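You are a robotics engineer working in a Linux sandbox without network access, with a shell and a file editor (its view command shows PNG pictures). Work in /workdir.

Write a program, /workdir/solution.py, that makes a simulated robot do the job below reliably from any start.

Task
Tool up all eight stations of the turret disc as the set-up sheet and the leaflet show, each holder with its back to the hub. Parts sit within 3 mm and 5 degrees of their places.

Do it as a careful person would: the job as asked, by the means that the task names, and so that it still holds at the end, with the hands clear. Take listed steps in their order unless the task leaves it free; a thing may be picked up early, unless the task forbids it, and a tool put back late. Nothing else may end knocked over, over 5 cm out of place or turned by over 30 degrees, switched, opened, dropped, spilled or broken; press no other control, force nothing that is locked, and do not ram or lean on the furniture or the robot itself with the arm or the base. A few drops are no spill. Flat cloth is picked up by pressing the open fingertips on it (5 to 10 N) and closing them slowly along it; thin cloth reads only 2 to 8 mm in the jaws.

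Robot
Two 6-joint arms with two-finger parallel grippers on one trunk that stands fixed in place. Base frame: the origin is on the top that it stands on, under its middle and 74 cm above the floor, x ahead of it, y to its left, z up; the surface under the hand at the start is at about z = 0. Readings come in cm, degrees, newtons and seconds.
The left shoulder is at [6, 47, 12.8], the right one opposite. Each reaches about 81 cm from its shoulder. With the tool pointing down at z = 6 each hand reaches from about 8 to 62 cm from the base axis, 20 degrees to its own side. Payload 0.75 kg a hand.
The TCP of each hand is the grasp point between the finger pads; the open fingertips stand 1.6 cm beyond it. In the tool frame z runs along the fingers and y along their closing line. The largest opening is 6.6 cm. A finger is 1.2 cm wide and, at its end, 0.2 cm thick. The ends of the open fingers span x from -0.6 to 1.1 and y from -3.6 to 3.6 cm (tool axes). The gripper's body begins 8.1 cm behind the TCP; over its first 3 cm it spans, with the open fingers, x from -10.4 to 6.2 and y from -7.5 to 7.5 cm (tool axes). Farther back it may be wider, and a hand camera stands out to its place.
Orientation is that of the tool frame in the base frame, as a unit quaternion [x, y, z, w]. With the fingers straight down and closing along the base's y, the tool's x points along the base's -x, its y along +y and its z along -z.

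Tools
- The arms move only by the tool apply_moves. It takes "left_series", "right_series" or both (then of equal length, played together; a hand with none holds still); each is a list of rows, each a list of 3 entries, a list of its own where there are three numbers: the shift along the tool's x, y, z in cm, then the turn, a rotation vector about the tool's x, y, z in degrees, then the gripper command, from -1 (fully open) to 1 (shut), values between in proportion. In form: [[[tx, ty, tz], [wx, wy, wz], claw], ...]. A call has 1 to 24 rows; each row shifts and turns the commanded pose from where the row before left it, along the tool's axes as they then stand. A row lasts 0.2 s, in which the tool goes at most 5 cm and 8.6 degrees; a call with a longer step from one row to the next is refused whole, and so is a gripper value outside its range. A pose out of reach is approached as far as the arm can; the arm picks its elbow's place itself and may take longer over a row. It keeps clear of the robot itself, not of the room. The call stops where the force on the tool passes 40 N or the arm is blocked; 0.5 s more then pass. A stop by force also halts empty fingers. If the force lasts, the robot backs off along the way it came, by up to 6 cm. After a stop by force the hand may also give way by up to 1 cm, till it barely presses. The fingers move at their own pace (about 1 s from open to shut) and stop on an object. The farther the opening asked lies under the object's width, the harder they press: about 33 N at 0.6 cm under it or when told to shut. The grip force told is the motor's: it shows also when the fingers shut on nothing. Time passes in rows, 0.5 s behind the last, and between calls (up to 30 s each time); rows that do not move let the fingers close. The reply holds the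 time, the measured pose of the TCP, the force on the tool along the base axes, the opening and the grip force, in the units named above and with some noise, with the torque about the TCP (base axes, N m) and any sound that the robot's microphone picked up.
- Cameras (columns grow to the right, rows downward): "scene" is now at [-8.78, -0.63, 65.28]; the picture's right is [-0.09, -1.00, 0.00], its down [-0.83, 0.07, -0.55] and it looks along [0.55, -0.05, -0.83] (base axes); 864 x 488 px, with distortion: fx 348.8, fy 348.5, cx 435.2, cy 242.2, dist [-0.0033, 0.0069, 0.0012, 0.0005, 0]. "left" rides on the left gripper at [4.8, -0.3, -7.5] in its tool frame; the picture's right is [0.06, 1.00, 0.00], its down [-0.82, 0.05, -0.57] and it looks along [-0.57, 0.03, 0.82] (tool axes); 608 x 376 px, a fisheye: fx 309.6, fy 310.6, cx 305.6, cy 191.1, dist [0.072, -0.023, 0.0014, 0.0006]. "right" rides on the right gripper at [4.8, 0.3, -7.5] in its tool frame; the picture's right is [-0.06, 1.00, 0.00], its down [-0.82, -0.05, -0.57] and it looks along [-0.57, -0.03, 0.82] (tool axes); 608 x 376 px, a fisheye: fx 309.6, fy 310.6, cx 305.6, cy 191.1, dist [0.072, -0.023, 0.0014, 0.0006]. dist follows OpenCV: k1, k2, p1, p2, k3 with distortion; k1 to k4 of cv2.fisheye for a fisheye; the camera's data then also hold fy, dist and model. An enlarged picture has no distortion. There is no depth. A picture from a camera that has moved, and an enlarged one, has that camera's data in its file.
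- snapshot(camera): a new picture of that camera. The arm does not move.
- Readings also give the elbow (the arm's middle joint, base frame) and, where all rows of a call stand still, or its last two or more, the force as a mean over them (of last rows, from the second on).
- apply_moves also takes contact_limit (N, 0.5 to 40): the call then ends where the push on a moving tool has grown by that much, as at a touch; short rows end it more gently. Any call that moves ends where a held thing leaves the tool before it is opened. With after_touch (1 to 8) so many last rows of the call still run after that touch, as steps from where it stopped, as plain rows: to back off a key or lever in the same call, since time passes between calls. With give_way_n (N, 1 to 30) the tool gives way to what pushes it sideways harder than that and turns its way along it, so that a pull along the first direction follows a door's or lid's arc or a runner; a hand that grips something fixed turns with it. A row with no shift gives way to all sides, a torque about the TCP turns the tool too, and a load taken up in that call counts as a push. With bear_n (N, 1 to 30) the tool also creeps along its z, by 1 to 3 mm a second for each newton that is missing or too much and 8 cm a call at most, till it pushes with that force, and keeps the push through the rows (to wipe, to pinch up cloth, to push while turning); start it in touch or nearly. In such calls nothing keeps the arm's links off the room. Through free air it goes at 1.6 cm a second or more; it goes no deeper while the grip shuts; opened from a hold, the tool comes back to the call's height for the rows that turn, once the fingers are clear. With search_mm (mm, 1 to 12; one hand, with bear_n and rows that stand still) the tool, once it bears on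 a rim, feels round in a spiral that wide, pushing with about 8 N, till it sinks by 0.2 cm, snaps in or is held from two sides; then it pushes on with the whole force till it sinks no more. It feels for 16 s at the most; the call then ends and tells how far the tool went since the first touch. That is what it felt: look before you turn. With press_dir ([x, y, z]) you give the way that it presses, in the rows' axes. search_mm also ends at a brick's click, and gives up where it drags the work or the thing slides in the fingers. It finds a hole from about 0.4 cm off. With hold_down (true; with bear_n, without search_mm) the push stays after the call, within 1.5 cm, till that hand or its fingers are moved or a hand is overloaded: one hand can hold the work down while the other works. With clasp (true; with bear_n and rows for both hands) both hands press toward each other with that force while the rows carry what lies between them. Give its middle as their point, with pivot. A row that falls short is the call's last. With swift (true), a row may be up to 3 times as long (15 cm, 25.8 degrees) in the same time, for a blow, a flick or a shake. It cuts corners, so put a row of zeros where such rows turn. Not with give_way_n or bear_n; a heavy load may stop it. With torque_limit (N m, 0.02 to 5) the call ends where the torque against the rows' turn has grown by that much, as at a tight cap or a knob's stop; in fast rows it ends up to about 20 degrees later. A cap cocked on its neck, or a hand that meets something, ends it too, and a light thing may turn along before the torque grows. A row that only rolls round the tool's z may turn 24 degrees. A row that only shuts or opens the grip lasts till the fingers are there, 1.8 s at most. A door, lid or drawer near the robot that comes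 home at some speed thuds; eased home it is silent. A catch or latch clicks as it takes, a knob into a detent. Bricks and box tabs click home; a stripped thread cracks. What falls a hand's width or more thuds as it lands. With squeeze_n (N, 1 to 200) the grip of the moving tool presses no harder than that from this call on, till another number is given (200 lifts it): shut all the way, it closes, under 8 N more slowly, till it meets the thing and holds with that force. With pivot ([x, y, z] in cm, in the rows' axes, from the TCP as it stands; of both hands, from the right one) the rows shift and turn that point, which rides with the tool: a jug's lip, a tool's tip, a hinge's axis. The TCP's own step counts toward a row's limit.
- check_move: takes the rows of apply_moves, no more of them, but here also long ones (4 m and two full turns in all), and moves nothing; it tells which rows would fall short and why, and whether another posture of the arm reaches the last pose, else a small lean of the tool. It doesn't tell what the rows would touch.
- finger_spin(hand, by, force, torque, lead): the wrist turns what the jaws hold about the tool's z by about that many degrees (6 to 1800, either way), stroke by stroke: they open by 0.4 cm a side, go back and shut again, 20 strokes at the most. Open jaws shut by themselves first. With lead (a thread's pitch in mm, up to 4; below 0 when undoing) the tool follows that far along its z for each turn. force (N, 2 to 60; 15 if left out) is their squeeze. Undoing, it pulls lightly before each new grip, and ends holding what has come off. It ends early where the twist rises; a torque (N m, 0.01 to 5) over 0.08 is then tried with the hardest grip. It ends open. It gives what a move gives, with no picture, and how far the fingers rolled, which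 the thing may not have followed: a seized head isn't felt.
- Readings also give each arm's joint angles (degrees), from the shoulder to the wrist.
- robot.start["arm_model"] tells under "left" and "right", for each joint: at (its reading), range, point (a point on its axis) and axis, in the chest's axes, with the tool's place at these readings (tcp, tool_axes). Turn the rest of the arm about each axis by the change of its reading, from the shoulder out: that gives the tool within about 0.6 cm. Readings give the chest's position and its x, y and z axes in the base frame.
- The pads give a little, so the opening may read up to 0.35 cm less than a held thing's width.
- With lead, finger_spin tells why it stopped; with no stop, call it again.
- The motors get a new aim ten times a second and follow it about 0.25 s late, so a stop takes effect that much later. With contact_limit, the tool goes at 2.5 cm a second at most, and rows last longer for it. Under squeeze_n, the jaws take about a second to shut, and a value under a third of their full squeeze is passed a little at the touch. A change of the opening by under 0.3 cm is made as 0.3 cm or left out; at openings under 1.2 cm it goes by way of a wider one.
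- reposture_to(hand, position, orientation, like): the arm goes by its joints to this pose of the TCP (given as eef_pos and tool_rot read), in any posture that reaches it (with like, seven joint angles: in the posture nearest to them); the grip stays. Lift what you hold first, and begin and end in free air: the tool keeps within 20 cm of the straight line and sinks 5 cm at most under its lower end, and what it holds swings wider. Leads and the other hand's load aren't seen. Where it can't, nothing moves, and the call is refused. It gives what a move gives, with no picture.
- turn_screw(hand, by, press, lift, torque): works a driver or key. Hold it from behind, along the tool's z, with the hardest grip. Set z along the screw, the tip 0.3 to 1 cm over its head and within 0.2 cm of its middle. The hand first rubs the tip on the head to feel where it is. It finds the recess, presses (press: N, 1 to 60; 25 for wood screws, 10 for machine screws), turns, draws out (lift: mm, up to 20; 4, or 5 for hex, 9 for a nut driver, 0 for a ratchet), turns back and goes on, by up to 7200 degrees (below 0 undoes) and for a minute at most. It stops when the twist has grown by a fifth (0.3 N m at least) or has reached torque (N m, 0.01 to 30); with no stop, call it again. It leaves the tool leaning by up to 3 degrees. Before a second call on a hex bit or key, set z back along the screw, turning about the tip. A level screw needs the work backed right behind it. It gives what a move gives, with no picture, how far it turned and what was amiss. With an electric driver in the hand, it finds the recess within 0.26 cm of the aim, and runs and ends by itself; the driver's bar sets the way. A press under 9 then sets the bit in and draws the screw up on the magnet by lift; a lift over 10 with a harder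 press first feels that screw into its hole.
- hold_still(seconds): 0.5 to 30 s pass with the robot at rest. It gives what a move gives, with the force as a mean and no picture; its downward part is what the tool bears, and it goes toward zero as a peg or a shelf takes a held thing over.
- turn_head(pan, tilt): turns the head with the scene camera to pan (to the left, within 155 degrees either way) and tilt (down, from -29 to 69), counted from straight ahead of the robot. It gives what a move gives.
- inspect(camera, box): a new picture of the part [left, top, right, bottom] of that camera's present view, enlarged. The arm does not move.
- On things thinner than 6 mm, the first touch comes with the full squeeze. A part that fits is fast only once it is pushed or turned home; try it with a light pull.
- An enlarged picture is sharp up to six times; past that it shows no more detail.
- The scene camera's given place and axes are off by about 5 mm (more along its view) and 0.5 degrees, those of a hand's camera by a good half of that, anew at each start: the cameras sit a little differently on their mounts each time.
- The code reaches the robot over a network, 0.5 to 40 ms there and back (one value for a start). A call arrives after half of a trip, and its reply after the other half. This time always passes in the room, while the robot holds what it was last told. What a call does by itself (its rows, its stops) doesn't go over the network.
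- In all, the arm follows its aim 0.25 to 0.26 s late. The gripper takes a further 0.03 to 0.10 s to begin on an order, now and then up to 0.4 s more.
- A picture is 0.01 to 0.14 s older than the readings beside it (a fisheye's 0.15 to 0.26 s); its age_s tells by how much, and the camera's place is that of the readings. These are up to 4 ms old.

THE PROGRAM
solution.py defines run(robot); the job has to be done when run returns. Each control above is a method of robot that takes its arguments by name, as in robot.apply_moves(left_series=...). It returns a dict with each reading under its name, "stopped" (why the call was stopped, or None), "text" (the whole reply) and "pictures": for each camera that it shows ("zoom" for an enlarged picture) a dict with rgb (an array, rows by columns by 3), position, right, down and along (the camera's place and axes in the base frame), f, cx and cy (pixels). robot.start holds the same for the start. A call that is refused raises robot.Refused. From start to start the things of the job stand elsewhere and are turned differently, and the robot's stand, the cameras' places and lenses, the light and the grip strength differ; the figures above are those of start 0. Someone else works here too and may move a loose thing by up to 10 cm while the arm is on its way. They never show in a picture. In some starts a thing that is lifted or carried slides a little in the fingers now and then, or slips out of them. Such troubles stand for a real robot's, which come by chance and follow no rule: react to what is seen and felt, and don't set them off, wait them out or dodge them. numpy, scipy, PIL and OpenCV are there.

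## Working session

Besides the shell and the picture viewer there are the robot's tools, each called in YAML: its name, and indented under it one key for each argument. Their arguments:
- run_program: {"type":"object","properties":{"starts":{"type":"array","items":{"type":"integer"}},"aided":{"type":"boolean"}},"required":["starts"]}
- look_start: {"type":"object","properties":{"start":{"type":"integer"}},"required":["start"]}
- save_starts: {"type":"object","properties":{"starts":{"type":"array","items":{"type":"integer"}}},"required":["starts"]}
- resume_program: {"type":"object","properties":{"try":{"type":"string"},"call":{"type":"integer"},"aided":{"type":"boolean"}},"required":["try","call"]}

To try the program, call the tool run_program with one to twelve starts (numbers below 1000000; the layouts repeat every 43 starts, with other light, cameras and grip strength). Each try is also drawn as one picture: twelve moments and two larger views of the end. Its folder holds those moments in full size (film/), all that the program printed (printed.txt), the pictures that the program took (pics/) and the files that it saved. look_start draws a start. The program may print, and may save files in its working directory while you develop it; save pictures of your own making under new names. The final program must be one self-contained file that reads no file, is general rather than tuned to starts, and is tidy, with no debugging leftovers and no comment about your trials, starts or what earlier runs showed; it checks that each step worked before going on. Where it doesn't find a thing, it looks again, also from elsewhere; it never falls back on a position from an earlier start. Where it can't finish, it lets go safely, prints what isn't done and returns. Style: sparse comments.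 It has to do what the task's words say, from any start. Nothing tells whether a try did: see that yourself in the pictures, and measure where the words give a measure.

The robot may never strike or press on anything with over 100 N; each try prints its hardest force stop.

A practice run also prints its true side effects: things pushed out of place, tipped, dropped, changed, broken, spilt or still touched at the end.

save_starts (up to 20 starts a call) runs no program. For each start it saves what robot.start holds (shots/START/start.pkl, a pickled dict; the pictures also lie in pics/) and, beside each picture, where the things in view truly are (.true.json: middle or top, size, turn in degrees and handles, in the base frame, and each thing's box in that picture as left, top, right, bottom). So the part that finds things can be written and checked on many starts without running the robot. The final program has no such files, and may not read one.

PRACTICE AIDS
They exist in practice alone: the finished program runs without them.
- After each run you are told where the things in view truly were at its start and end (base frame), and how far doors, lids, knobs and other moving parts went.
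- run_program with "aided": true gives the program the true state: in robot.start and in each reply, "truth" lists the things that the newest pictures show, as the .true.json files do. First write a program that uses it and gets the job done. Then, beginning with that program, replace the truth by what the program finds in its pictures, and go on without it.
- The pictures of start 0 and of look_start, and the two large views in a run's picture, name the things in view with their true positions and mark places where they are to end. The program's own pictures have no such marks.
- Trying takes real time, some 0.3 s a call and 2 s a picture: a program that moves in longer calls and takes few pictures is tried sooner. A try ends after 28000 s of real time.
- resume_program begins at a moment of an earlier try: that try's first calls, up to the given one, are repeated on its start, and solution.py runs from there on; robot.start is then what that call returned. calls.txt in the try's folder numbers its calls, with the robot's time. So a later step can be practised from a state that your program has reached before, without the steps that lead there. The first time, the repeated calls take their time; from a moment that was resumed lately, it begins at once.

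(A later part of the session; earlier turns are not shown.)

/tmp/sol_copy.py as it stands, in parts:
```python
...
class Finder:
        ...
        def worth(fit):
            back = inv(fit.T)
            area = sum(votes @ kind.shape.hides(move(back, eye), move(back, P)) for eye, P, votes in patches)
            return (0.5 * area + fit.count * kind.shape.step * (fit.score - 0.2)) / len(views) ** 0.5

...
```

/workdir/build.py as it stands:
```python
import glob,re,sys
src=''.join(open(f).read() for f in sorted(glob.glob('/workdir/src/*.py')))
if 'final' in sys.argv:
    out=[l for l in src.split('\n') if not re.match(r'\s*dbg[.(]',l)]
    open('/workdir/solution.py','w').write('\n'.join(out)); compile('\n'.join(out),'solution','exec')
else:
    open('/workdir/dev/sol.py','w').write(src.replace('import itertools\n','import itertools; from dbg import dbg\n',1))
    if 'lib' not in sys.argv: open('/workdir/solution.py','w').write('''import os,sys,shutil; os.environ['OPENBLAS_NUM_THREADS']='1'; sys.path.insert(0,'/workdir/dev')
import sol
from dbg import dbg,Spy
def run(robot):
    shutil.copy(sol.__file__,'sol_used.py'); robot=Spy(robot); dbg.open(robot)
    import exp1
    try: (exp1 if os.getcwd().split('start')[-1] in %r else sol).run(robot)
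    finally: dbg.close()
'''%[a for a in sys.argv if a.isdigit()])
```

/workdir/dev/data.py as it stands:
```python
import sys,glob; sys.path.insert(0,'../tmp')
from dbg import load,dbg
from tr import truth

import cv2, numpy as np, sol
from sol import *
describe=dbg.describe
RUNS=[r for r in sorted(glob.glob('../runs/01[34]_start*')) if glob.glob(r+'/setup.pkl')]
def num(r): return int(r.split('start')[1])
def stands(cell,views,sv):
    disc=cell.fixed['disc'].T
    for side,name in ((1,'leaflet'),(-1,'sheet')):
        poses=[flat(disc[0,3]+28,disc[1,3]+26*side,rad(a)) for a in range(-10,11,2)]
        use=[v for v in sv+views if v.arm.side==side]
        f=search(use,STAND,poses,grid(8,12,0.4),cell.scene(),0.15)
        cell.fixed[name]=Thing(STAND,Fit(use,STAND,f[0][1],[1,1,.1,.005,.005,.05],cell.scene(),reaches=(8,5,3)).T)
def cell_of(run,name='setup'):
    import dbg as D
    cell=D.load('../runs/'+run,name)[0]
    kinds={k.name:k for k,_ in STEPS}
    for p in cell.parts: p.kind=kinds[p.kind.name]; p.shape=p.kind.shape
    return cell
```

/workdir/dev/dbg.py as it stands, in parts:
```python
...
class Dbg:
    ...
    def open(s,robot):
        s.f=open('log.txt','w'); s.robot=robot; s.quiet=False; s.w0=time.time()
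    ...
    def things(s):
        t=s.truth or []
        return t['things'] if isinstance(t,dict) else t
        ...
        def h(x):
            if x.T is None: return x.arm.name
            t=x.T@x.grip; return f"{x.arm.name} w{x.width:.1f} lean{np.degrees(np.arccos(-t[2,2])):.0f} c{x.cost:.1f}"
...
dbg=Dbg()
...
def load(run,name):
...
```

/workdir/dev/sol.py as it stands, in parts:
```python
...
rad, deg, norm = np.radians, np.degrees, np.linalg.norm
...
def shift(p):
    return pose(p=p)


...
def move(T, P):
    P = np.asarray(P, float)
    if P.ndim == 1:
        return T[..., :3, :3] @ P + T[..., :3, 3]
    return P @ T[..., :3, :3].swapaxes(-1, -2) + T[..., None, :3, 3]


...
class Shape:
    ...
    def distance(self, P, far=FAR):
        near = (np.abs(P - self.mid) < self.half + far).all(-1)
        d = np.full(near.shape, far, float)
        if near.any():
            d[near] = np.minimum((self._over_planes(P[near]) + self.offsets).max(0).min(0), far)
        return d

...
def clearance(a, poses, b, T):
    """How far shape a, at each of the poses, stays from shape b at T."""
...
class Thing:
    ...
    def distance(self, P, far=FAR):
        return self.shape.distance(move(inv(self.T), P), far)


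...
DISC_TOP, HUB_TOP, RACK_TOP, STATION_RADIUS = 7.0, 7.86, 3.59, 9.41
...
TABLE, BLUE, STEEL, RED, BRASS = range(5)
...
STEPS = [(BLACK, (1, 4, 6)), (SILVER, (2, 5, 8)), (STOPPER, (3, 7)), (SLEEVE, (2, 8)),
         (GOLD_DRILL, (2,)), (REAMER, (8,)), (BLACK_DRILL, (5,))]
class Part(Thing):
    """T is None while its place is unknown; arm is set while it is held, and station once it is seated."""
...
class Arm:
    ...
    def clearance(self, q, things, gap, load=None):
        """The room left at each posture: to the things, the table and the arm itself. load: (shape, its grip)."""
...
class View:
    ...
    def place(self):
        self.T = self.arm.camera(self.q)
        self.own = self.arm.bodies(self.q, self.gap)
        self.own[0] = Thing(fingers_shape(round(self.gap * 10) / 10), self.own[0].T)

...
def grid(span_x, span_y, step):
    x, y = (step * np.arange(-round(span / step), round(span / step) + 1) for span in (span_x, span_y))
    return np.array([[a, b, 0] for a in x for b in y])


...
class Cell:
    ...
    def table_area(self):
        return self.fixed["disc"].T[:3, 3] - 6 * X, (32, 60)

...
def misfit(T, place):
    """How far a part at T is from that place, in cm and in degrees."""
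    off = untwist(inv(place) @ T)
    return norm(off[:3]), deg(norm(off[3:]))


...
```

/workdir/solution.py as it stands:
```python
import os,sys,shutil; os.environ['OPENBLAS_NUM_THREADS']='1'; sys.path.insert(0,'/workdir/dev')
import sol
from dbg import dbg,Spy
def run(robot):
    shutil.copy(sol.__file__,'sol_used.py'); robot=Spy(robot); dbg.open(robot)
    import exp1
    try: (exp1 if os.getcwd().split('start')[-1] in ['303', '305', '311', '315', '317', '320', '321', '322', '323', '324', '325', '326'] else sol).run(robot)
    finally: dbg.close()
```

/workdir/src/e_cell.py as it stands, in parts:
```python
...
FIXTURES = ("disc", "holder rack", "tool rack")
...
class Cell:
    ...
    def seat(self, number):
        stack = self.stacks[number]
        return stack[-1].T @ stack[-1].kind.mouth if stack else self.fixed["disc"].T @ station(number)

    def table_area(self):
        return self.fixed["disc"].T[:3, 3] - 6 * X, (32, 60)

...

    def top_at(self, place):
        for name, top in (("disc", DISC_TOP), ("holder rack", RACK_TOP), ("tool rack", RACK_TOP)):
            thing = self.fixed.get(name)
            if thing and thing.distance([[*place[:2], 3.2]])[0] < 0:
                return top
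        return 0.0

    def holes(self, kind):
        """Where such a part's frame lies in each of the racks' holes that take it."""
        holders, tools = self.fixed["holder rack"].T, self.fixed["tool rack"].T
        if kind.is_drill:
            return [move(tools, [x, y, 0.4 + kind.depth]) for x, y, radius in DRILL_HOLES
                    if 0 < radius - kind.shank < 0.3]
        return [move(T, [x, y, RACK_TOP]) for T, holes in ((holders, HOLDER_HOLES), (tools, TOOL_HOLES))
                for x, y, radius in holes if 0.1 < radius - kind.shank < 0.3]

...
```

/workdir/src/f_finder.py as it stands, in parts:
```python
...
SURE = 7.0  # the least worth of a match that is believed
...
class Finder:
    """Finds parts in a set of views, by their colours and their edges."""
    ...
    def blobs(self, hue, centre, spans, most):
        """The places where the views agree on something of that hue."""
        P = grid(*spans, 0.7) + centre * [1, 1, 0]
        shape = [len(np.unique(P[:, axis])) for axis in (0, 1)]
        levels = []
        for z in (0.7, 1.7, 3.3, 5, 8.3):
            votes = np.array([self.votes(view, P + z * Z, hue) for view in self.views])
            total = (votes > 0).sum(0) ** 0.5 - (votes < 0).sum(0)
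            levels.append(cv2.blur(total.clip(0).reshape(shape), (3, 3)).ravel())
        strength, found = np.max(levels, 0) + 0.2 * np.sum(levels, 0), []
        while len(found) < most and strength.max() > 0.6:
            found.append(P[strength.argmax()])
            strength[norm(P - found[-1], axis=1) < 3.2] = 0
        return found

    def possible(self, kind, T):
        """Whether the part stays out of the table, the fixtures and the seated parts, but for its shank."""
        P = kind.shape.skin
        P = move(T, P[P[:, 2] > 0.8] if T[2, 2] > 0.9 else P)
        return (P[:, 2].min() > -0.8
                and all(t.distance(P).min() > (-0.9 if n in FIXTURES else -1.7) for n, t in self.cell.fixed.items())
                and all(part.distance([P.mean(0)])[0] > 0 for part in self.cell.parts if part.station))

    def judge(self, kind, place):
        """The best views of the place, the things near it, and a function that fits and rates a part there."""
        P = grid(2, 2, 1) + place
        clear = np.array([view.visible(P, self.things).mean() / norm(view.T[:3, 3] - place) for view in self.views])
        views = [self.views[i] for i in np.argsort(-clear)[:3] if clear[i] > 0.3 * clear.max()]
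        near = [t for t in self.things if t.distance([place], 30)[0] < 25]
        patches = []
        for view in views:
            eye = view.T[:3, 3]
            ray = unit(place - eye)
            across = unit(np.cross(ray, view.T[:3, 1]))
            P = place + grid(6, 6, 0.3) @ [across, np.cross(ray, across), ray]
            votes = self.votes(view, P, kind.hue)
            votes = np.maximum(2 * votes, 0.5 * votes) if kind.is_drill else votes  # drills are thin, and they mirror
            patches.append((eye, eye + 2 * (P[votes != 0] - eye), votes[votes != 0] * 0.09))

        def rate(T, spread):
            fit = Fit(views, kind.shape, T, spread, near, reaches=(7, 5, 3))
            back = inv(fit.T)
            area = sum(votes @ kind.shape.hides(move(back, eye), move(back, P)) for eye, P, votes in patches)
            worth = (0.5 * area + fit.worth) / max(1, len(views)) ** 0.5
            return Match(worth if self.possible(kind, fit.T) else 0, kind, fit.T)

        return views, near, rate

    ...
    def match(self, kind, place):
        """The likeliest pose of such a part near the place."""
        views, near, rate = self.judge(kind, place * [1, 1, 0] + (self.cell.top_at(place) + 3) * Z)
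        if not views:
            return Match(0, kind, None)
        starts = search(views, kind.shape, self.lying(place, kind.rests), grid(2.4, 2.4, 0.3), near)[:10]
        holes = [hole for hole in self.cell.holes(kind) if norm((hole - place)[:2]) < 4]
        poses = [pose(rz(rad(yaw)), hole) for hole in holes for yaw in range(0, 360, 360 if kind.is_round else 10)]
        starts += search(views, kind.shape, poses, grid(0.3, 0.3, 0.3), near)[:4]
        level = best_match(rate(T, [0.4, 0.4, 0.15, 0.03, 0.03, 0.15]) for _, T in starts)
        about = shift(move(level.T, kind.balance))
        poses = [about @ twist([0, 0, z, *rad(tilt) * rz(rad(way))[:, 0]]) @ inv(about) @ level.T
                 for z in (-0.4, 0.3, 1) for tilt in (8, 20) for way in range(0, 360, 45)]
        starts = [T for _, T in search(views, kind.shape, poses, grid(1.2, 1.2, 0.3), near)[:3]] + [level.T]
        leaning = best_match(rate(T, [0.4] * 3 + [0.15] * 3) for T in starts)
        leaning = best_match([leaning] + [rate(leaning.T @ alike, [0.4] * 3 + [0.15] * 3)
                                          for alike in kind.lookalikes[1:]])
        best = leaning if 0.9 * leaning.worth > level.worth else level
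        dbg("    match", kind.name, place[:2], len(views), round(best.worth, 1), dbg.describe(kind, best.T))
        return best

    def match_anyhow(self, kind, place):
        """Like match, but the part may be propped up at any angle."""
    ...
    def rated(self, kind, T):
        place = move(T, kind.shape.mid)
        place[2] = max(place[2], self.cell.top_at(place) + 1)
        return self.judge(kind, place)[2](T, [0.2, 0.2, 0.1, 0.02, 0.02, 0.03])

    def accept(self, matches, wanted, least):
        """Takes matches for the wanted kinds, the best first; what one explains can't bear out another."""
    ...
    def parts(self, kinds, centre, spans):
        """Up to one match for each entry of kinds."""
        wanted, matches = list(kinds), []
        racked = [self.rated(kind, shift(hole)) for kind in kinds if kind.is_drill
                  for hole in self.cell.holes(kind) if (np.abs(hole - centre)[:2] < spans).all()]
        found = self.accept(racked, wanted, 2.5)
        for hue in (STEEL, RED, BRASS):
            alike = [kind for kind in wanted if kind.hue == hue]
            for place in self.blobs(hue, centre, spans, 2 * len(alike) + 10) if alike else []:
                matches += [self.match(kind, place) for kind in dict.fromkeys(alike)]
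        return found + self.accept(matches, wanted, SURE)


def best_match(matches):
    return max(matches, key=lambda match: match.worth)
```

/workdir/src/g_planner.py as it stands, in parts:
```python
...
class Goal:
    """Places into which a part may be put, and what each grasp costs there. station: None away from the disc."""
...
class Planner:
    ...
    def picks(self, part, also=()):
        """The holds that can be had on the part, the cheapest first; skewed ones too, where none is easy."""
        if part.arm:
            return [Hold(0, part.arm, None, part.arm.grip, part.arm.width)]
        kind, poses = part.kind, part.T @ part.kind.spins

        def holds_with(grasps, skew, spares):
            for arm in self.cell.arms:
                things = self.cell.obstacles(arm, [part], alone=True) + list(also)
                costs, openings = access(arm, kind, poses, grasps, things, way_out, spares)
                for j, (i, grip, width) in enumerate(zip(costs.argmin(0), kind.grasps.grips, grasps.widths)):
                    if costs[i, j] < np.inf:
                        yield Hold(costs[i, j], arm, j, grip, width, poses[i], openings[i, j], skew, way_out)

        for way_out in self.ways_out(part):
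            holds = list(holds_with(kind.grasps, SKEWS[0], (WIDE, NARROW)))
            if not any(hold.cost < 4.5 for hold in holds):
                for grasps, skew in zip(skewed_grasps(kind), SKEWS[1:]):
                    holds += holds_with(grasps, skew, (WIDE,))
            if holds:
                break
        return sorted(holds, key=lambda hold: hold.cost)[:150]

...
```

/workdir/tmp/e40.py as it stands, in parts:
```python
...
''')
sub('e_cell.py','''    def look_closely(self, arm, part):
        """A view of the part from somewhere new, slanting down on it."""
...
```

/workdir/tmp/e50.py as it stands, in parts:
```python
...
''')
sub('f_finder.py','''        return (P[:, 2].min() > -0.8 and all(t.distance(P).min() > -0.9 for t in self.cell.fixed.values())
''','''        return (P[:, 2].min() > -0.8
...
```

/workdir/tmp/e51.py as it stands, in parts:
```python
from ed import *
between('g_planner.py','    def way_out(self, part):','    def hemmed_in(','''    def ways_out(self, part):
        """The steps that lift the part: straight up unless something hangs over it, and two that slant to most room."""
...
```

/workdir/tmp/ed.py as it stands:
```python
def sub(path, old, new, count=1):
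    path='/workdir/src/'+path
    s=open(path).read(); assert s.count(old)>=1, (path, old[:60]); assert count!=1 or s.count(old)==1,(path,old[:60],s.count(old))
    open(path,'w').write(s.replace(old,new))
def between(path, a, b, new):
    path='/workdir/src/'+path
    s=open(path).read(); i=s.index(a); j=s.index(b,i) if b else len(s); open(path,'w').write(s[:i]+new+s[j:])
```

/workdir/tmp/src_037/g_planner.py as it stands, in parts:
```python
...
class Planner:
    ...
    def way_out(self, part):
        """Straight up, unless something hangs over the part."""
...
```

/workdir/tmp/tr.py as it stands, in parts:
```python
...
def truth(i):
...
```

```bash
cd /workdir && cat dev/t_det.py | head -40; cat tmp/tr.py | head -20; head -5 runs/042_start317/log.txt | cut -c1-200; grep -n "def true_near" -A8 dev/dbg.py; grep -n "def view" -A6 dev/dbg.py
```

```text
from data import *
import time,pickle
OFF={'black':[2,0,0.15],'silver':[.4,0,.37],'red':[0,0,-.5],'brass':[0,0,-.65]}
NAME={GOLD_DRILL:'gold',REAMER:'long',BLACK_DRILL:'thick'}
def compare(parts,cell,n):
    tr=truth(n%43); out=[]
    for p in parts:
        k=NAME.get(p.kind,p.kind.name.split()[0]); c=move(p.T,OFF.get(k,p.kind.shape.mid)); T=[t for t in tr if t['name'].startswith(k)]
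        if not T: out.append(f'{k[:3]} {p.worth:.0f}?'); continue
        t=min(T,key=lambda t:norm(c-t['centre']))
        dy=(deg(yaw_of(p.T))-t['yaw']+180)%360-180; dt=deg(np.arccos(p.T[2,2]))-t['tilt']
        bad=norm(c-t['centre'])>1.0 or abs(dt)>6 or (abs(dy)>8 and not p.kind.is_round and t['centre'][2]<3.7 and t['tilt']!=0)
        out.append(f"{k[:3]} {p.worth:.0f}"+(f" !!{(c-t['centre']).round(1)} dt{dt:.0f} dy{dy:.0f} t{t['tilt']}" if bad else ' flip' if abs(dy)>8 and not p.kind.is_round else ''))
    return out
if __name__=='__main__':
  sel=[int(a) for a in sys.argv[1:] if a!='v']; dbg.quiet='v' not in sys.argv
  for r in RUNS:
    if sel and num(r) not in sel: continue
    cell,views,sv=load(r,'setup'); t0=time.time(); cell.parts=[]
    for a in cell.arms: cell.find_stand(a,sv+views)
    for a in cell.arms: cell.learn_table_tone(a,views)
    kinds=[k for k,ns in STEPS for _ in ns]
    parts=Finder(cell,views).parts(kinds,cell.fixed['disc'].T[:3,3]-[6,0,0],(32,60))
    print(num(r),len(parts),f'{time.time()-t0:.0f}s',' | '.join(compare(parts,cell,num(r))),flush=True)
import json,glob
def truth(i):
    out=[]
    for c in ['scene','left','right']:
        try: t=json.load(open(f'/workdir/shots/{i}/pics/000_{c}.true.json'))['things']
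        except: continue
        for x in t:
            if not any(x['name']==o['name'] and x['centre']==o['centre'] for o in out): out.append(x)
    return out
[  11 c9 p1]   sight disc 0.64 223 [-3.24  7.99  0.92 -0.05  0.03 -0.03]
[  11 c9 p1]   cal rms 0.08 [32.56 10.04 -0.02]
[  23 c13 p2]   sight disc 0.68 355 [-0.34  0.96 -0.02  0.02  0.01  0.02]
[  23 c13 p2]   cal rms 0.12 [32.6  11.07  0.02]
[  27 c16 p3]   sight disc 0.7 425 [-0.1   0.28 -0.36  0.01  0.01 -0.  ]
28:    def true_near(s,c):
29-        T=[t for t in s.things() if t['name'] not in('leaflet','set-up sheet')]
30-        if not T: return ''
31-        t=min(T,key=lambda t:np.linalg.norm(np.array(t['centre'])-c)); return f"true {t['name'][:5]} {t['centre']} y{t['yaw']} t{t['tilt']}"
32-    def delta(s,A,B):
33-        import sol
34-        d=sol.untwist(sol.inv(A)@B); R=A[:3,:3]
35-        return f"d{(R@d[:3]).round(2)}{np.degrees(R@d[3:]).round(1)}"
36-    def plan(s,p):
17:    def view(s,v,picture):
18-        v.index=s.pics; v.truth=s.truth
19-    def force(s,arm,reply): arm.force=np.r_[reply[arm.name+"_wrist_force"],reply[arm.name+"_moment"]]
20-    def describe(s,kind,T):
21-        import sol
22-        return f"at {sol.move(T, kind.shape.mid).round(1)}, leaning {np.degrees(np.arccos(T[2, 2].clip(-1,1))):.0f}, turned {np.degrees(sol.yaw_of(T)):.0f}"
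23-    def true(s,*names):
```

```bash
cd /workdir/tmp && cat > e52.py <<'EOF'
from ed import *
between('f_finder.py','    def possible(self, kind, T):','    def judge(','''    def possible(self, kind, T):
        """Whether the part stays out of the table and the other parts, and but for its shank out of the fixtures."""
        P = move(T, kind.shape.skin)
        body = P[kind.shape.skin[:, 2] > 0.8] if T[2, 2] > 0.9 else P
        core = 0.3 * body.mean(0) + 0.7 * body
        return P[:, 2].min() > -0.8 and all(
            thing.distance([body.mean(0)])[0] > 0 if isinstance(thing, Part) else thing.distance(core).min() > -0.9
            for thing in self.things)

''')
sub('f_finder.py','for z in (0.7, 1.7, 3.3, 5, 8.3):','for z in (0.7, 1.7, 3.3, 5, 8.3, 12):')
between('e_cell.py','    def top_at(self, place):','    def holes(','''    def top_at(self, place):
        """The height of what a part would lie on there."""
        tops = [(part, part.T[2, 3] + part.shape.skin[:, 2].max()) for stack in self.stacks.values() for part in stack[:1]]
        tops += [(self.fixed[name], top) for name, top in zip(FIXTURES, (DISC_TOP, RACK_TOP, RACK_TOP))]
        return max([top for thing, top in tops if thing.distance([[*place[:2], top - 0.4]])[0] < 0], default=0.0)

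''')
sub('e_cell.py','''        tops = [(part, part.T[2, 3] + part.shape.skin[:, 2].max()) for stack in self.stacks.values() for part in stack[:1]]
''','''        tops = [(part, move(part.T, part.shape.skin)[:, 2].max()) for part in self.parts if part.station]
''')
sub('g_planner.py','''        kind, poses = part.kind, part.T @ part.kind.spins

''','''        kind, P = part.kind, move(part.T, part.shape.skin)
        sunk = [top - P[:, 2].min() for top in (0, self.cell.top_at(part.centre))]  # seen a little too low
        poses = shift(max([0] + [depth for depth in sunk if depth < 0.8]) * Z) @ part.T @ kind.spins

''')
EOF
python3 e52.py && cd .. && python3 build.py lib && cd dev && cat > t_e.py <<'EOF'
from data import *
import dbg as D, time, pickle
kinds={k.name:k for k,_ in STEPS}
def get(run,name):
    o=D.load('../runs/'+run,name)
    for p in o[0].parts: p.kind=kinds[p.kind.name]; p.shape=p.kind.shape
    return o
if __name__=='__main__':
  for run,name in (('042_start321','study221'),('042_start324','study192'),('042_start324','study223')):
    cell,views,i=get(run,name)
    part=cell.parts[i]
    part.T=Finder(cell,views,[part]).match_anyhow(part.kind,part.centre).T
    pl=Planner(cell); t=time.time(); holds=pl.picks(part)
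    print(run,describe(part.kind,part.T),len(holds),[(h.arm.name,float(h.width),round(float(h.cost),1),h.way_out.round(1)) for h in holds[:2]])
    plan=pl.plan(part,holds,Goal(cell,part,cell.seat(2),2)); print(D.dbg.plan(plan),time.time()-t)
EOF
python3 t_e.py
```

```text
042_start321 at [37.8 -7.8  0.4], leaning 90, turned 5 0 []
NONE 9.021671056747437
042_start324 at [ 40.3 -29.3   0.1], leaning 87, turned -138 8 [('right', 1.2, 2.4, array([0. , 0. , 4.6])), ('right', 1.2, 2.7, array([0. , 0. , 4.6]))]
cost 6.9 right w1.2 lean6 c2.7 > left w1.2 lean56 c0.3 1.6011788845062256
042_start324 at [ 40.3 -29.3   0.3], leaning 90, turned -41 6 [('right', 1.2, 2.7, array([0. , 0. , 4.6])), ('right', 1.2, 2.8, array([0. , 0. , 4.6]))]
cost 6.7 right w1.2 lean0 c2.7 > left w1.2 lean38 c0.4 1.6990516185760498
```

```bash
cd /workdir/dev && cat > t_reg.py <<'EOF'
import os; os.environ['OPENBLAS_NUM_THREADS']='1'
from t_e import *
cv2.setNumThreads(1)
OFF={'black':[2,0,0.15],'silver':[.4,0,.37],'red':[0,0,-.5],'brass':[0,0,-.65]}
NAME={GOLD_DRILL:'gold',REAMER:'long',BLACK_DRILL:'thick'}
def compare(found,views,n):
    tr=[t for v in views for t in (v.truth or [])] or truth(n%43); out=[]
    for kind,T in found:
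        k=NAME.get(kind,kind.name.split()[0])
        if T is None: out.append(k+' missing'); continue
        c=move(T,OFF.get(k,kind.shape.mid)); cand=[t for t in tr if t['name'].startswith(k) and 'drill' not in t['name'][:12*(k=='black')]]
        if not cand: continue
        t=min(cand,key=lambda t:norm(c-t['centre'])); dt=deg(np.arccos(T[2,2].clip(-1,1)))-t['tilt']
        if norm(c-t['centre'])>1.3 or abs(dt)>8: out.append(f"{k} off {(c-t['centre']).round(1)} dt{dt:.0f} t{t['tilt']}")
    return out
if __name__=='__main__':
    dbg.quiet=True
    runs=[r.split('/')[2] for r in sorted(glob.glob('../runs/0[34]*_start*/setup.pkl')) if r.split('/')[2][:3]>=sys.argv[2]]
    if sys.argv[1]=='old':
        bad=0
        for r in runs:
            class U(pickle.Unpickler):
                def persistent_load(self,i): return None
            cell,views=U(open(f'../runs/{r}/setup.pkl','rb')).load()
            o=compare([(kinds[p.kind.name],p.T) for p in cell.parts],views,num(r)); bad+=bool(o)
            if o: print(r,o)
        print(len(runs),bad)
    else:
        for r in (sys.argv[4:] or runs)[int(sys.argv[3])::2]:
            cell,views=get(r,'setup'); t=time.time()
            for p in cell.parts: p.T=None
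            ms=Finder(cell,views).parts([p.kind for p in cell.parts],*cell.table_area())
            print(r,len(ms),round(time.time()-t),compare([(m.kind,m.T) for m in ms],views,num(r)),flush=True)
EOF
python3 t_reg.py old 033
```

```text
033_start50 ['black off [ 0.9 -0.5  3. ] dt164 t6']
034_start67 ['silver off [  5.8 -43.6  -0.4] dt19 t0', 'silver off [  4.9 -37.8   0.1] dt1 t0']
035_start72 ['black off [ 0.9 -1.   0.3] dt-4 t6', 'black off [ 1.1 -0.9  0.1] dt1 t0', 'black off [ 1.1 -0.7  0.1] dt1 t0', 'silver off [ 1.3 -0.6 -0.1] dt1 t0', 'silver off [ 1.1 -1.1  0.1] dt0 t0', 'silver off [ 1.3 -0.9  0.2] dt1 t0']
036_start48 ['thick off [-0.8 -1.  -0.1] dt0 t0']
040_start301 ['red off [-0.5 -1.3 -1. ] dt-94 t180']
040_start308 ['silver missing']
041_start317 ['gold missing']
042_start317 ['black off [-0.2 -0.5 -2.8] dt-145 t159']
82 8
```

```bash
cd /workdir/dev && R="042_start317 033_start50 040_start301 040_start308 041_start317 034_start67 $(ls -d ../runs/042_start3[02]* ../runs/038_start21* | xargs -n1 basename | tr '\n' ' ')"; (timeout 560 python3 t_reg.py new 0 0 $R > ../tmp/reg0.txt 2>&1 &) ; timeout 560 python3 t_reg.py new 0 1 $R > ../tmp/reg1.txt 2>&1; sleep 5; cat ../tmp/reg0.txt ../tmp/reg1.txt | cut -c1-160
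```

```text
042_start317 13 74 ['black off [-0.5  0.  -0.2] dt9 t159']
040_start301 13 62 ['red off [-0.5 -1.3 -1. ] dt-94 t180']
041_start317 12 44 []
038_start211 13 77 []
038_start213 13 65 []
038_start215 13 68 []
038_start217 13 74 []
038_start219 13 76 []
033_start50 13 69 []
040_start308 12 56 []
034_start67 13 58 []
038_start212 13 71 []
038_start214 13 82 []
038_start216 13 65 []
038_start218 13 72 []
042_start303 13 71 []
```

```bash
cd /workdir/dev && ls ../runs/042_start320/find* ../runs/042_start305/find* | xargs -n1 basename | tr '\n' ' '; grep "INJECT brass" ../runs/042_start305/log.txt | cut -c1-90; cat > t_f2.py <<'EOF'
from t_reg import *
dbg.quiet=True
run,name,kind=sys.argv[1],sys.argv[2],kinds[sys.argv[3]]
cell,views=get(run,name)
part=[p for p in cell.parts if p.kind is kind and not p.station][0]; part.T=None
t=time.time()
for m in Finder(cell,views).parts([kind],*cell.table_area()):
    print(run,name,len(views),round(m.worth,1),describe(m.kind,m.T),round(time.time()-t))
    part.T=m.T; pl=Planner(cell); holds=pl.picks(part); print(len(holds),D.dbg.plan(pl.plan(part,holds,Goal(cell,part,cell.seat(2),2))))
EOF
python3 t_f2.py 042_start320 find210 "gold drill"; python3 t_f2.py 042_start320 find254 "gold drill"
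```

```text
find125.pkl find148.pkl find165.pkl find180.pkl find202.pkl find224.pkl find232.pkl find257.pkl find289.pkl find311.pkl find333.pkl find355.pkl find377.pkl find399.pkl find421.pkl find443.pkl find465.pkl find487.pkl find507.pkl find529.pkl find71.pkl find93.pkl find122.pkl find142.pkl find165.pkl find187.pkl find210.pkl find232.pkl find254.pkl find259.pkl find281.pkl find303.pkl find307.pkl find329.pkl find334.pkl find356.pkl find378.pkl find400.pkl find405.pkl find62.pkl find71.pkl [1344 c965 p192] INJECT brass sleeve [25.  -7.5 14.8]
[1500 c1106 p226] INJECT brass sleeve [ 31.4 -14.8  14.5]
```

```bash
cd /workdir/dev && sed -i 's/^dbg.quiet=True/dbg.quiet=False/' t_f2.py && python3 t_f2.py 042_start320 find210 "gold drill" | cut -c1-120 | head -8; echo; python3 t_f2.py 042_start305 find232 "brass sleeve" | cut -c1-120 | tail -8;  python3 t_f2.py 042_start305 find257 "brass sleeve" | cut -c1-120 | tail -3; python3 - <<'EOF'
import glob,cv2,numpy as np
def g(r,ids):
    fs=sorted(glob.glob(f'/workdir/runs/{r}/pics/*_zoom.png'),key=lambda f:int(f.split('/')[-1].split('_')[0]))
    return np.hstack([cv2.resize(cv2.imread(fs[i]),(400,400)) for i in ids])
cv2.imwrite('/workdir/tmp/m1.png',np.vstack([g('042_start320',(206,207,208,209)),g('042_start305',(226,227,228,229))]))
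EOF
```

```text
    match brass sleeve [23.93 -8.63] 3 18.0 at [23.5 -8.5 12.6], leaning 0, turned -0
042_start305 find232 6 18.0 at [23.5 -8.5 12.6], leaning 0, turned -0 1
64 cost 2.1 right w2.7 lean0 c0.6
    match brass sleeve [23.23 -7.23] 3 17.7 at [23.6 -8.6 12.9], leaning 5, turned 4
042_start305 find257 18 17.7 at [23.6 -8.6 12.9], leaning 5, turned 4 2
65 cost 2.1 right w2.7 lean5 c0.6
```

View /workdir/tmp/m1.png

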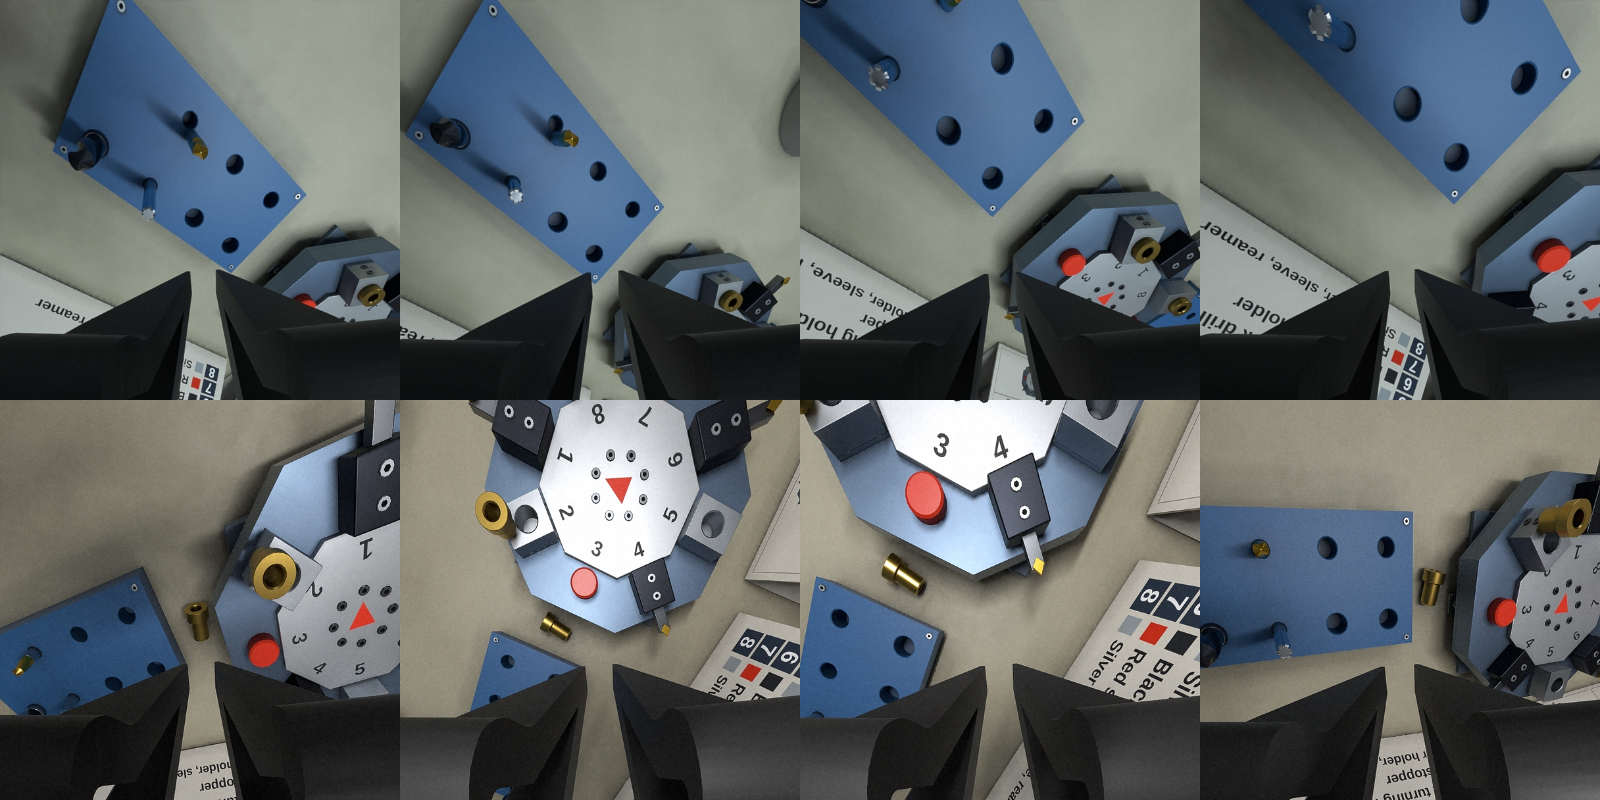

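```bash
cd /workdir/tmp && cat > e53.py <<'EOF'
from ed import *
between('f_finder.py','        wanted, matches = list(kinds), []','        for hue in (STEEL','''        wanted = list(kinds)
        racked = [(kind, hole) for kind in kinds if kind.is_drill
                  for hole in self.cell.holes(kind) if (np.abs(hole - centre)[:2] < spans).all()]
        found = self.accept([self.rated(kind, shift(hole)) for kind, hole in racked], wanted, 2.5)
        matches = [self.match(kind, hole) for kind, hole in racked if kind in wanted]
''')
EOF
python3 e53.py && cd .. && python3 build.py lib && cd dev && for f in find210 find254 find259; do python3 t_f2.py 042_start320 $f "gold drill" | cut -c1-120 | head -8; done; python3 t_f2.py 042_start321 find287 "gold drill" | cut -c1-120 | head -8
```

```text
    match gold drill [ 25.76 -23.96] 2 7.4 at [ 26.6 -23.6   7.7], leaning 6, turned -0
    match gold drill [ 32.76 -23.95] 3 0 at [ 32.7 -24.    7.5], leaning 1, turned 0
042_start320 find210 4 7.4 at [ 26.6 -23.6   7.7], leaning 6, turned -0 1
79 cost 0.8 right w1.2 lean9 c0.2
    match gold drill [ 25.76 -23.96] 3 6.8 at [ 26.8 -23.1   7.5], leaning 0, turned -0
    match gold drill [ 32.76 -23.95] 3 0 at [ 32.8 -24.    7.5], leaning 1, turned -0
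    match gold drill [ 25.76 -23.96] 3 10.7 at [ 26.7 -23.1   7.4], leaning 0, turned 0
    match gold drill [ 32.76 -23.95] 3 0 at [ 32.8 -24.    7.5], leaning 0, turned 0
042_start320 find259 5 10.7 at [ 26.7 -23.1   7.4], leaning 0, turned 0 2
64 cost 0.9 right w1.2 lean15 c0.3
    match gold drill [ 30.24 -23.65] 3 0.4 at [ 30.1 -20.6   3.7], leaning 99, turned -58
    match gold drill [ 37.24 -23.63] 3 1.5 at [ 39.1 -22.1   4.5], leaning 96, turned 46
    match gold drill [40.33 -7.12] 3 14.2 at [38.  -7.7  0.1], leaning 93, turned 98
042_start321 find287 18 14.2 at [38.  -7.7  0.1], leaning 93, turned 98 3
0 NONE
```

```bash
cd /workdir/tmp && cat > e54.py <<'EOF'
from ed import *
sub('f_finder.py','''        holes = [hole for hole in self.cell.holes(kind) if norm((hole - place)[:2]) < 4]
''','''        holes = [hole for hole in self.cell.holes(kind) + self.cell.open_seats() if norm((hole - place)[:2]) < 4]
''')
sub('f_finder.py','''        return found + self.accept(matches, wanted, SURE)
''','''        found += self.accept(matches, wanted, SURE)
        # On the disc steel doesn't show by its hue: all places there are tried.
        disc = self.cell.fixed["disc"].T
        places = self.cell.open_seats() + [p for p in move(disc, grid(9, 9, 4.5)) if norm(p - disc[:3, 3]) < 11]
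        matches = [self.match(kind, place) for kind in dict.fromkeys(wanted) for place in places
                   if (np.abs(place - centre)[:2] < spans).all()]
        return found + self.accept(matches, wanted, SURE)
''')
sub('e_cell.py','''    def table_area(self):''','''    def open_seats(self):
        return [self.seat(number)[:3, 3] for number, stack in self.stacks.items()
                if not stack or stack[-1].kind.mouth is not None]

    def table_area(self):''')
EOF
python3 e54.py && cd .. && python3 build.py lib && cd dev && cat > t_f3.py <<'EOF'
from t_reg import *
dbg.quiet=True
mode=sys.argv[1]
for spec in sys.argv[2:]:
    run,name=spec.split(':')
    if mode=='false':
        cell,views=get(run,name); F=Finder(cell,views); disc=cell.fixed['disc'].T
        places=cell.open_seats()+[p for p in move(disc,grid(9,9,4.5)) if norm(p-disc[:3,3])<11]
        out=[]
        for kind,_ in STEPS:
            t=time.time(); m=best_match([F.match(kind,p) for p in places]); out.append(f'{kind.name} {m.worth:.1f} {move(m.T,kind.shape.mid).round()} {time.time()-t:.0f}s')
        print(spec,len(views),out,flush=True)
    else:
        for n in (1,2,3,5,8):
            cell,views=get(run,name)
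            if not cell.stacks[n]: continue
            part=cell.stacks[n].pop(); T=part.T; part.T=part.station=None; t=time.time()
            ms=Finder(cell,views).parts([part.kind],T[:3,3],(14,14))
            print(spec,n,part.kind.name,[(round(m.worth,1),np.round(misfit(m.T,T),1),round(deg(np.arccos(m.T[2,2])))) for m in ms],round(time.time()-t),flush=True)
EOF
(timeout 570 python3 t_f3.py false 042_start303:setup 042_start321:find287 042_start305:find232 042_start322:find95 > ../tmp/reg0.txt 2>&1 &) ; timeout 570 python3 t_f3.py true 042_start321:find287 042_start305:find232 042_start322:find95 042_start326:find$(ls ../runs/042_start326/find*|xargs -n1 basename|sed 's/find//;s/.pkl//'|sort -n|tail -1); sleep 100; cat ../tmp/reg0.txt
```

```text
042_start321:find287 1 black holder [(np.float64(25.3), array([0.1, 0.6]), 1)] 27
042_start321:find287 2 brass sleeve [(np.float64(15.1), array([ 0.1, 29.7]), 1)] 1
042_start321:find287 3 red stopper [(np.float64(19.9), array([  0.2, 105.4]), 0)] 2
042_start321:find287 5 silver holder [(np.float64(7.7), array([  9.1, 144.3]), 83)] 22
042_start321:find287 8 brass sleeve [(np.float64(14.6), array([ 0. , 75.4]), 0)] 1
042_start305:find232 1 black holder [(np.float64(24.5), array([0.1, 0.9]), 1)] 9
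042_start305:find232 2 silver holder [(np.float64(19.4), array([  1. , 179.8]), 2)] 3
042_start305:find232 3 red stopper [(np.float64(26.6), array([  0.2, 176.3]), 0)] 2
042_start305:find232 5 silver holder [(np.float64(26.0), array([0.2, 0.5]), 0)] 39
042_start305:find232 8 silver holder [(np.float64(18.5), array([0.1, 0.4]), 0)] 42
042_start322:find95 1 black holder [(np.float64(19.7), array([0.1, 1.2]), 1)] 18
042_start326:find394 1 black holder [(np.float64(28.5), array([0.1, 0.5]), 1)] 26
042_start326:find394 2 brass sleeve [(np.float64(22.6), array([ 0. , 15.7]), 0)] 1
042_start326:find394 3 red stopper [(np.float64(25.2), array([  0. , 164.3]), 0)] 2
042_start326:find394 5 silver holder [(np.float64(27.9), array([0.1, 0.5]), 0)] 17
042_start326:find394 8 silver holder [(np.float64(7.6), array([  3.7, 179.1]), 1)] 5
042_start303:setup 20 ['black holder 2.1 [30. 20.  9.] 47s', 'silver holder -1.1 [38.  7.  8.] 46s', 'red stopper 2.9 [32.  5.  8.] 16s', 'brass sleeve 1.1 [38.  4.  8.] 16s', 'gold drill 6.6 [27. 10.  7.] 16s', 'reamer 5.8 [30.  4.  8.] 17s', 'black drill 5.2 [26.  8.  8.] 19s']
```

```bash
cd /workdir/tmp && cat > e55.py <<'EOF'
from ed import *
between('f_finder.py','''        found += self.accept(matches, wanted, SURE)''','''

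def best_match''','''        found += self.accept(matches, wanted, 2 * SURE)
        # On the disc steel doesn't show by its hue, so all places there are tried; its many edges call for more worth.
        disc = self.cell.fixed["disc"].T
        places = self.cell.open_seats() + [p for p in move(disc, grid(9, 9, 4.5)) if norm(p - disc[:3, 3]) < 11]
        on_disc = [self.match(kind, place) for kind in dict.fromkeys(wanted) for place in places
                   if (np.abs(place - centre)[:2] < spans).all()]
        matches += [match for match in on_disc if match.worth > 1.5 * SURE]
        return found + self.accept(matches, wanted, SURE)
''')
between('f_finder.py','''    def accept(self''','''    def parts(self''','''    def accept(self, matches, wanted, least):
        """Takes the best of the matches for the wanted kinds; what one explains can't bear out another."""
        found = []
        while matches and best_match(matches).worth > least:
            best = best_match(matches)
            found.append(best)
            wanted.remove(best.kind)
            self.things.append(Part(best.kind, best.T))
            rest = [match for match in matches if match.worth > min(least, SURE) and match.kind in wanted
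                    and self.things[-1].distance(move(match.T, [match.kind.balance]))[0] > 0.3
                    and clearance(match.kind.shape, match.T[None], best.kind.shape, best.T)[0] > -0.4]
            matches[:] = [self.rated(match.kind, match.T) if norm((match.T - best.T)[:3, 3]) < 11 else match
                          for match in rest]
        return found

''')
EOF
python3 e55.py && cd .. && python3 build.py lib && sed -n '/def accept/,/^def best_match/p' src/f_finder.py; cat tmp/reg0.txt
```

```text
    def accept(self, matches, wanted, least):
        """Takes the best of the matches for the wanted kinds; what one explains can't bear out another."""
        found = []
        while matches and best_match(matches).worth > least:
            best = best_match(matches)
            found.append(best)
            wanted.remove(best.kind)
            self.things.append(Part(best.kind, best.T))
            rest = [match for match in matches if match.worth > min(least, SURE) and match.kind in wanted
                    and self.things[-1].distance(move(match.T, [match.kind.balance]))[0] > 0.3
                    and clearance(match.kind.shape, match.T[None], best.kind.shape, best.T)[0] > -0.4]
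            matches[:] = [self.rated(match.kind, match.T) if norm((match.T - best.T)[:3, 3]) < 11 else match
                          for match in rest]
        return found

    def parts(self, kinds, centre, spans):
        """Up to one match for each entry of kinds."""
        wanted = list(kinds)
        racked = [(kind, hole) for kind in kinds if kind.is_drill
                  for hole in self.cell.holes(kind) if (np.abs(hole - centre)[:2] < spans).all()]
        found = self.accept([self.rated(kind, shift(hole)) for kind, hole in racked], wanted, 2.5)
        matches = [self.match(kind, hole) for kind, hole in racked if kind in wanted]
        for hue in (STEEL, RED, BRASS):
            alike = [kind for kind in wanted if kind.hue == hue]
            for place in self.blobs(hue, centre, spans, 2 * len(alike) + 10) if alike else []:
                matches += [self.match(kind, place) for kind in dict.fromkeys(alike)]
        found += self.accept(matches, wanted, 2 * SURE)
        # On the disc steel doesn't show by its hue, so all places there are tried; its many edges call for more worth.
        disc = self.cell.fixed["disc"].T
        places = self.cell.open_seats() + [p for p in move(disc, grid(9, 9, 4.5)) if norm(p - disc[:3, 3]) < 11]
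        on_disc = [self.match(kind, place) for kind in dict.fromkeys(wanted) for place in places
                   if (np.abs(place - centre)[:2] < spans).all()]
        matches += [match for match in on_disc if match.worth > 1.5 * SURE]
        return found + self.accept(matches, wanted, SURE)


def best_match(matches):
042_start303:setup 20 ['black holder 2.1 [30. 20.  9.] 47s', 'silver holder -1.1 [38.  7.  8.] 46s', 'red stopper 2.9 [32.  5.  8.] 16s', 'brass sleeve 1.1 [38.  4.  8.] 16s', 'gold drill 6.6 [27. 10.  7.] 16s', 'reamer 5.8 [30.  4.  8.] 17s', 'black drill 5.2 [26.  8.  8.] 19s']
```

```bash
cd /workdir; ls; md5sum solution.py tmp/final_037.py; wc -l src/*.py; cat tmp/e55.py
```

```text
build.py
dev
pics
runs
shots
solution.py
src
start0
tmp
4812a82c2e3c78586c920d6f6721d50d  solution.py
0fd190f7500fb67c468df2ab6091fd70  tmp/final_037.py
   228 src/a_geometry.py
   268 src/b_models.py
   303 src/c_arm.py
   190 src/d_vision.py
   414 src/e_cell.py
   156 src/f_finder.py
   302 src/g_planner.py
   429 src/h_job.py
     5 src/z_run.py
  2295 total
from ed import *
between('f_finder.py','''        found += self.accept(matches, wanted, SURE)''','''

def best_match''','''        found += self.accept(matches, wanted, 2 * SURE)
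        # On the disc steel doesn't show by its hue, so all places there are tried; its many edges call for more worth.
        disc = self.cell.fixed["disc"].T
        places = self.cell.open_seats() + [p for p in move(disc, grid(9, 9, 4.5)) if norm(p - disc[:3, 3]) < 11]
        on_disc = [self.match(kind, place) for kind in dict.fromkeys(wanted) for place in places
                   if (np.abs(place - centre)[:2] < spans).all()]
        matches += [match for match in on_disc if match.worth > 1.5 * SURE]
        return found + self.accept(matches, wanted, SURE)
''')
between('f_finder.py','''    def accept(self''','''    def parts(self''','''    def accept(self, matches, wanted, least):
        """Takes the best of the matches for the wanted kinds; what one explains can't bear out another."""
        found = []
        while matches and best_match(matches).worth > least:
            best = best_match(matches)
            found.append(best)
            wanted.remove(best.kind)
            self.things.append(Part(best.kind, best.T))
            rest = [match for match in matches if match.worth > min(least, SURE) and match.kind in wanted
                    and self.things[-1].distance(move(match.T, [match.kind.balance]))[0] > 0.3
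                    and clearance(match.kind.shape, match.T[None], best.kind.shape, best.T)[0] > -0.4]
            matches[:] = [self.rated(match.kind, match.T) if norm((match.T - best.T)[:3, 3]) < 11 else match
                          for match in rest]
        return found

''')
```

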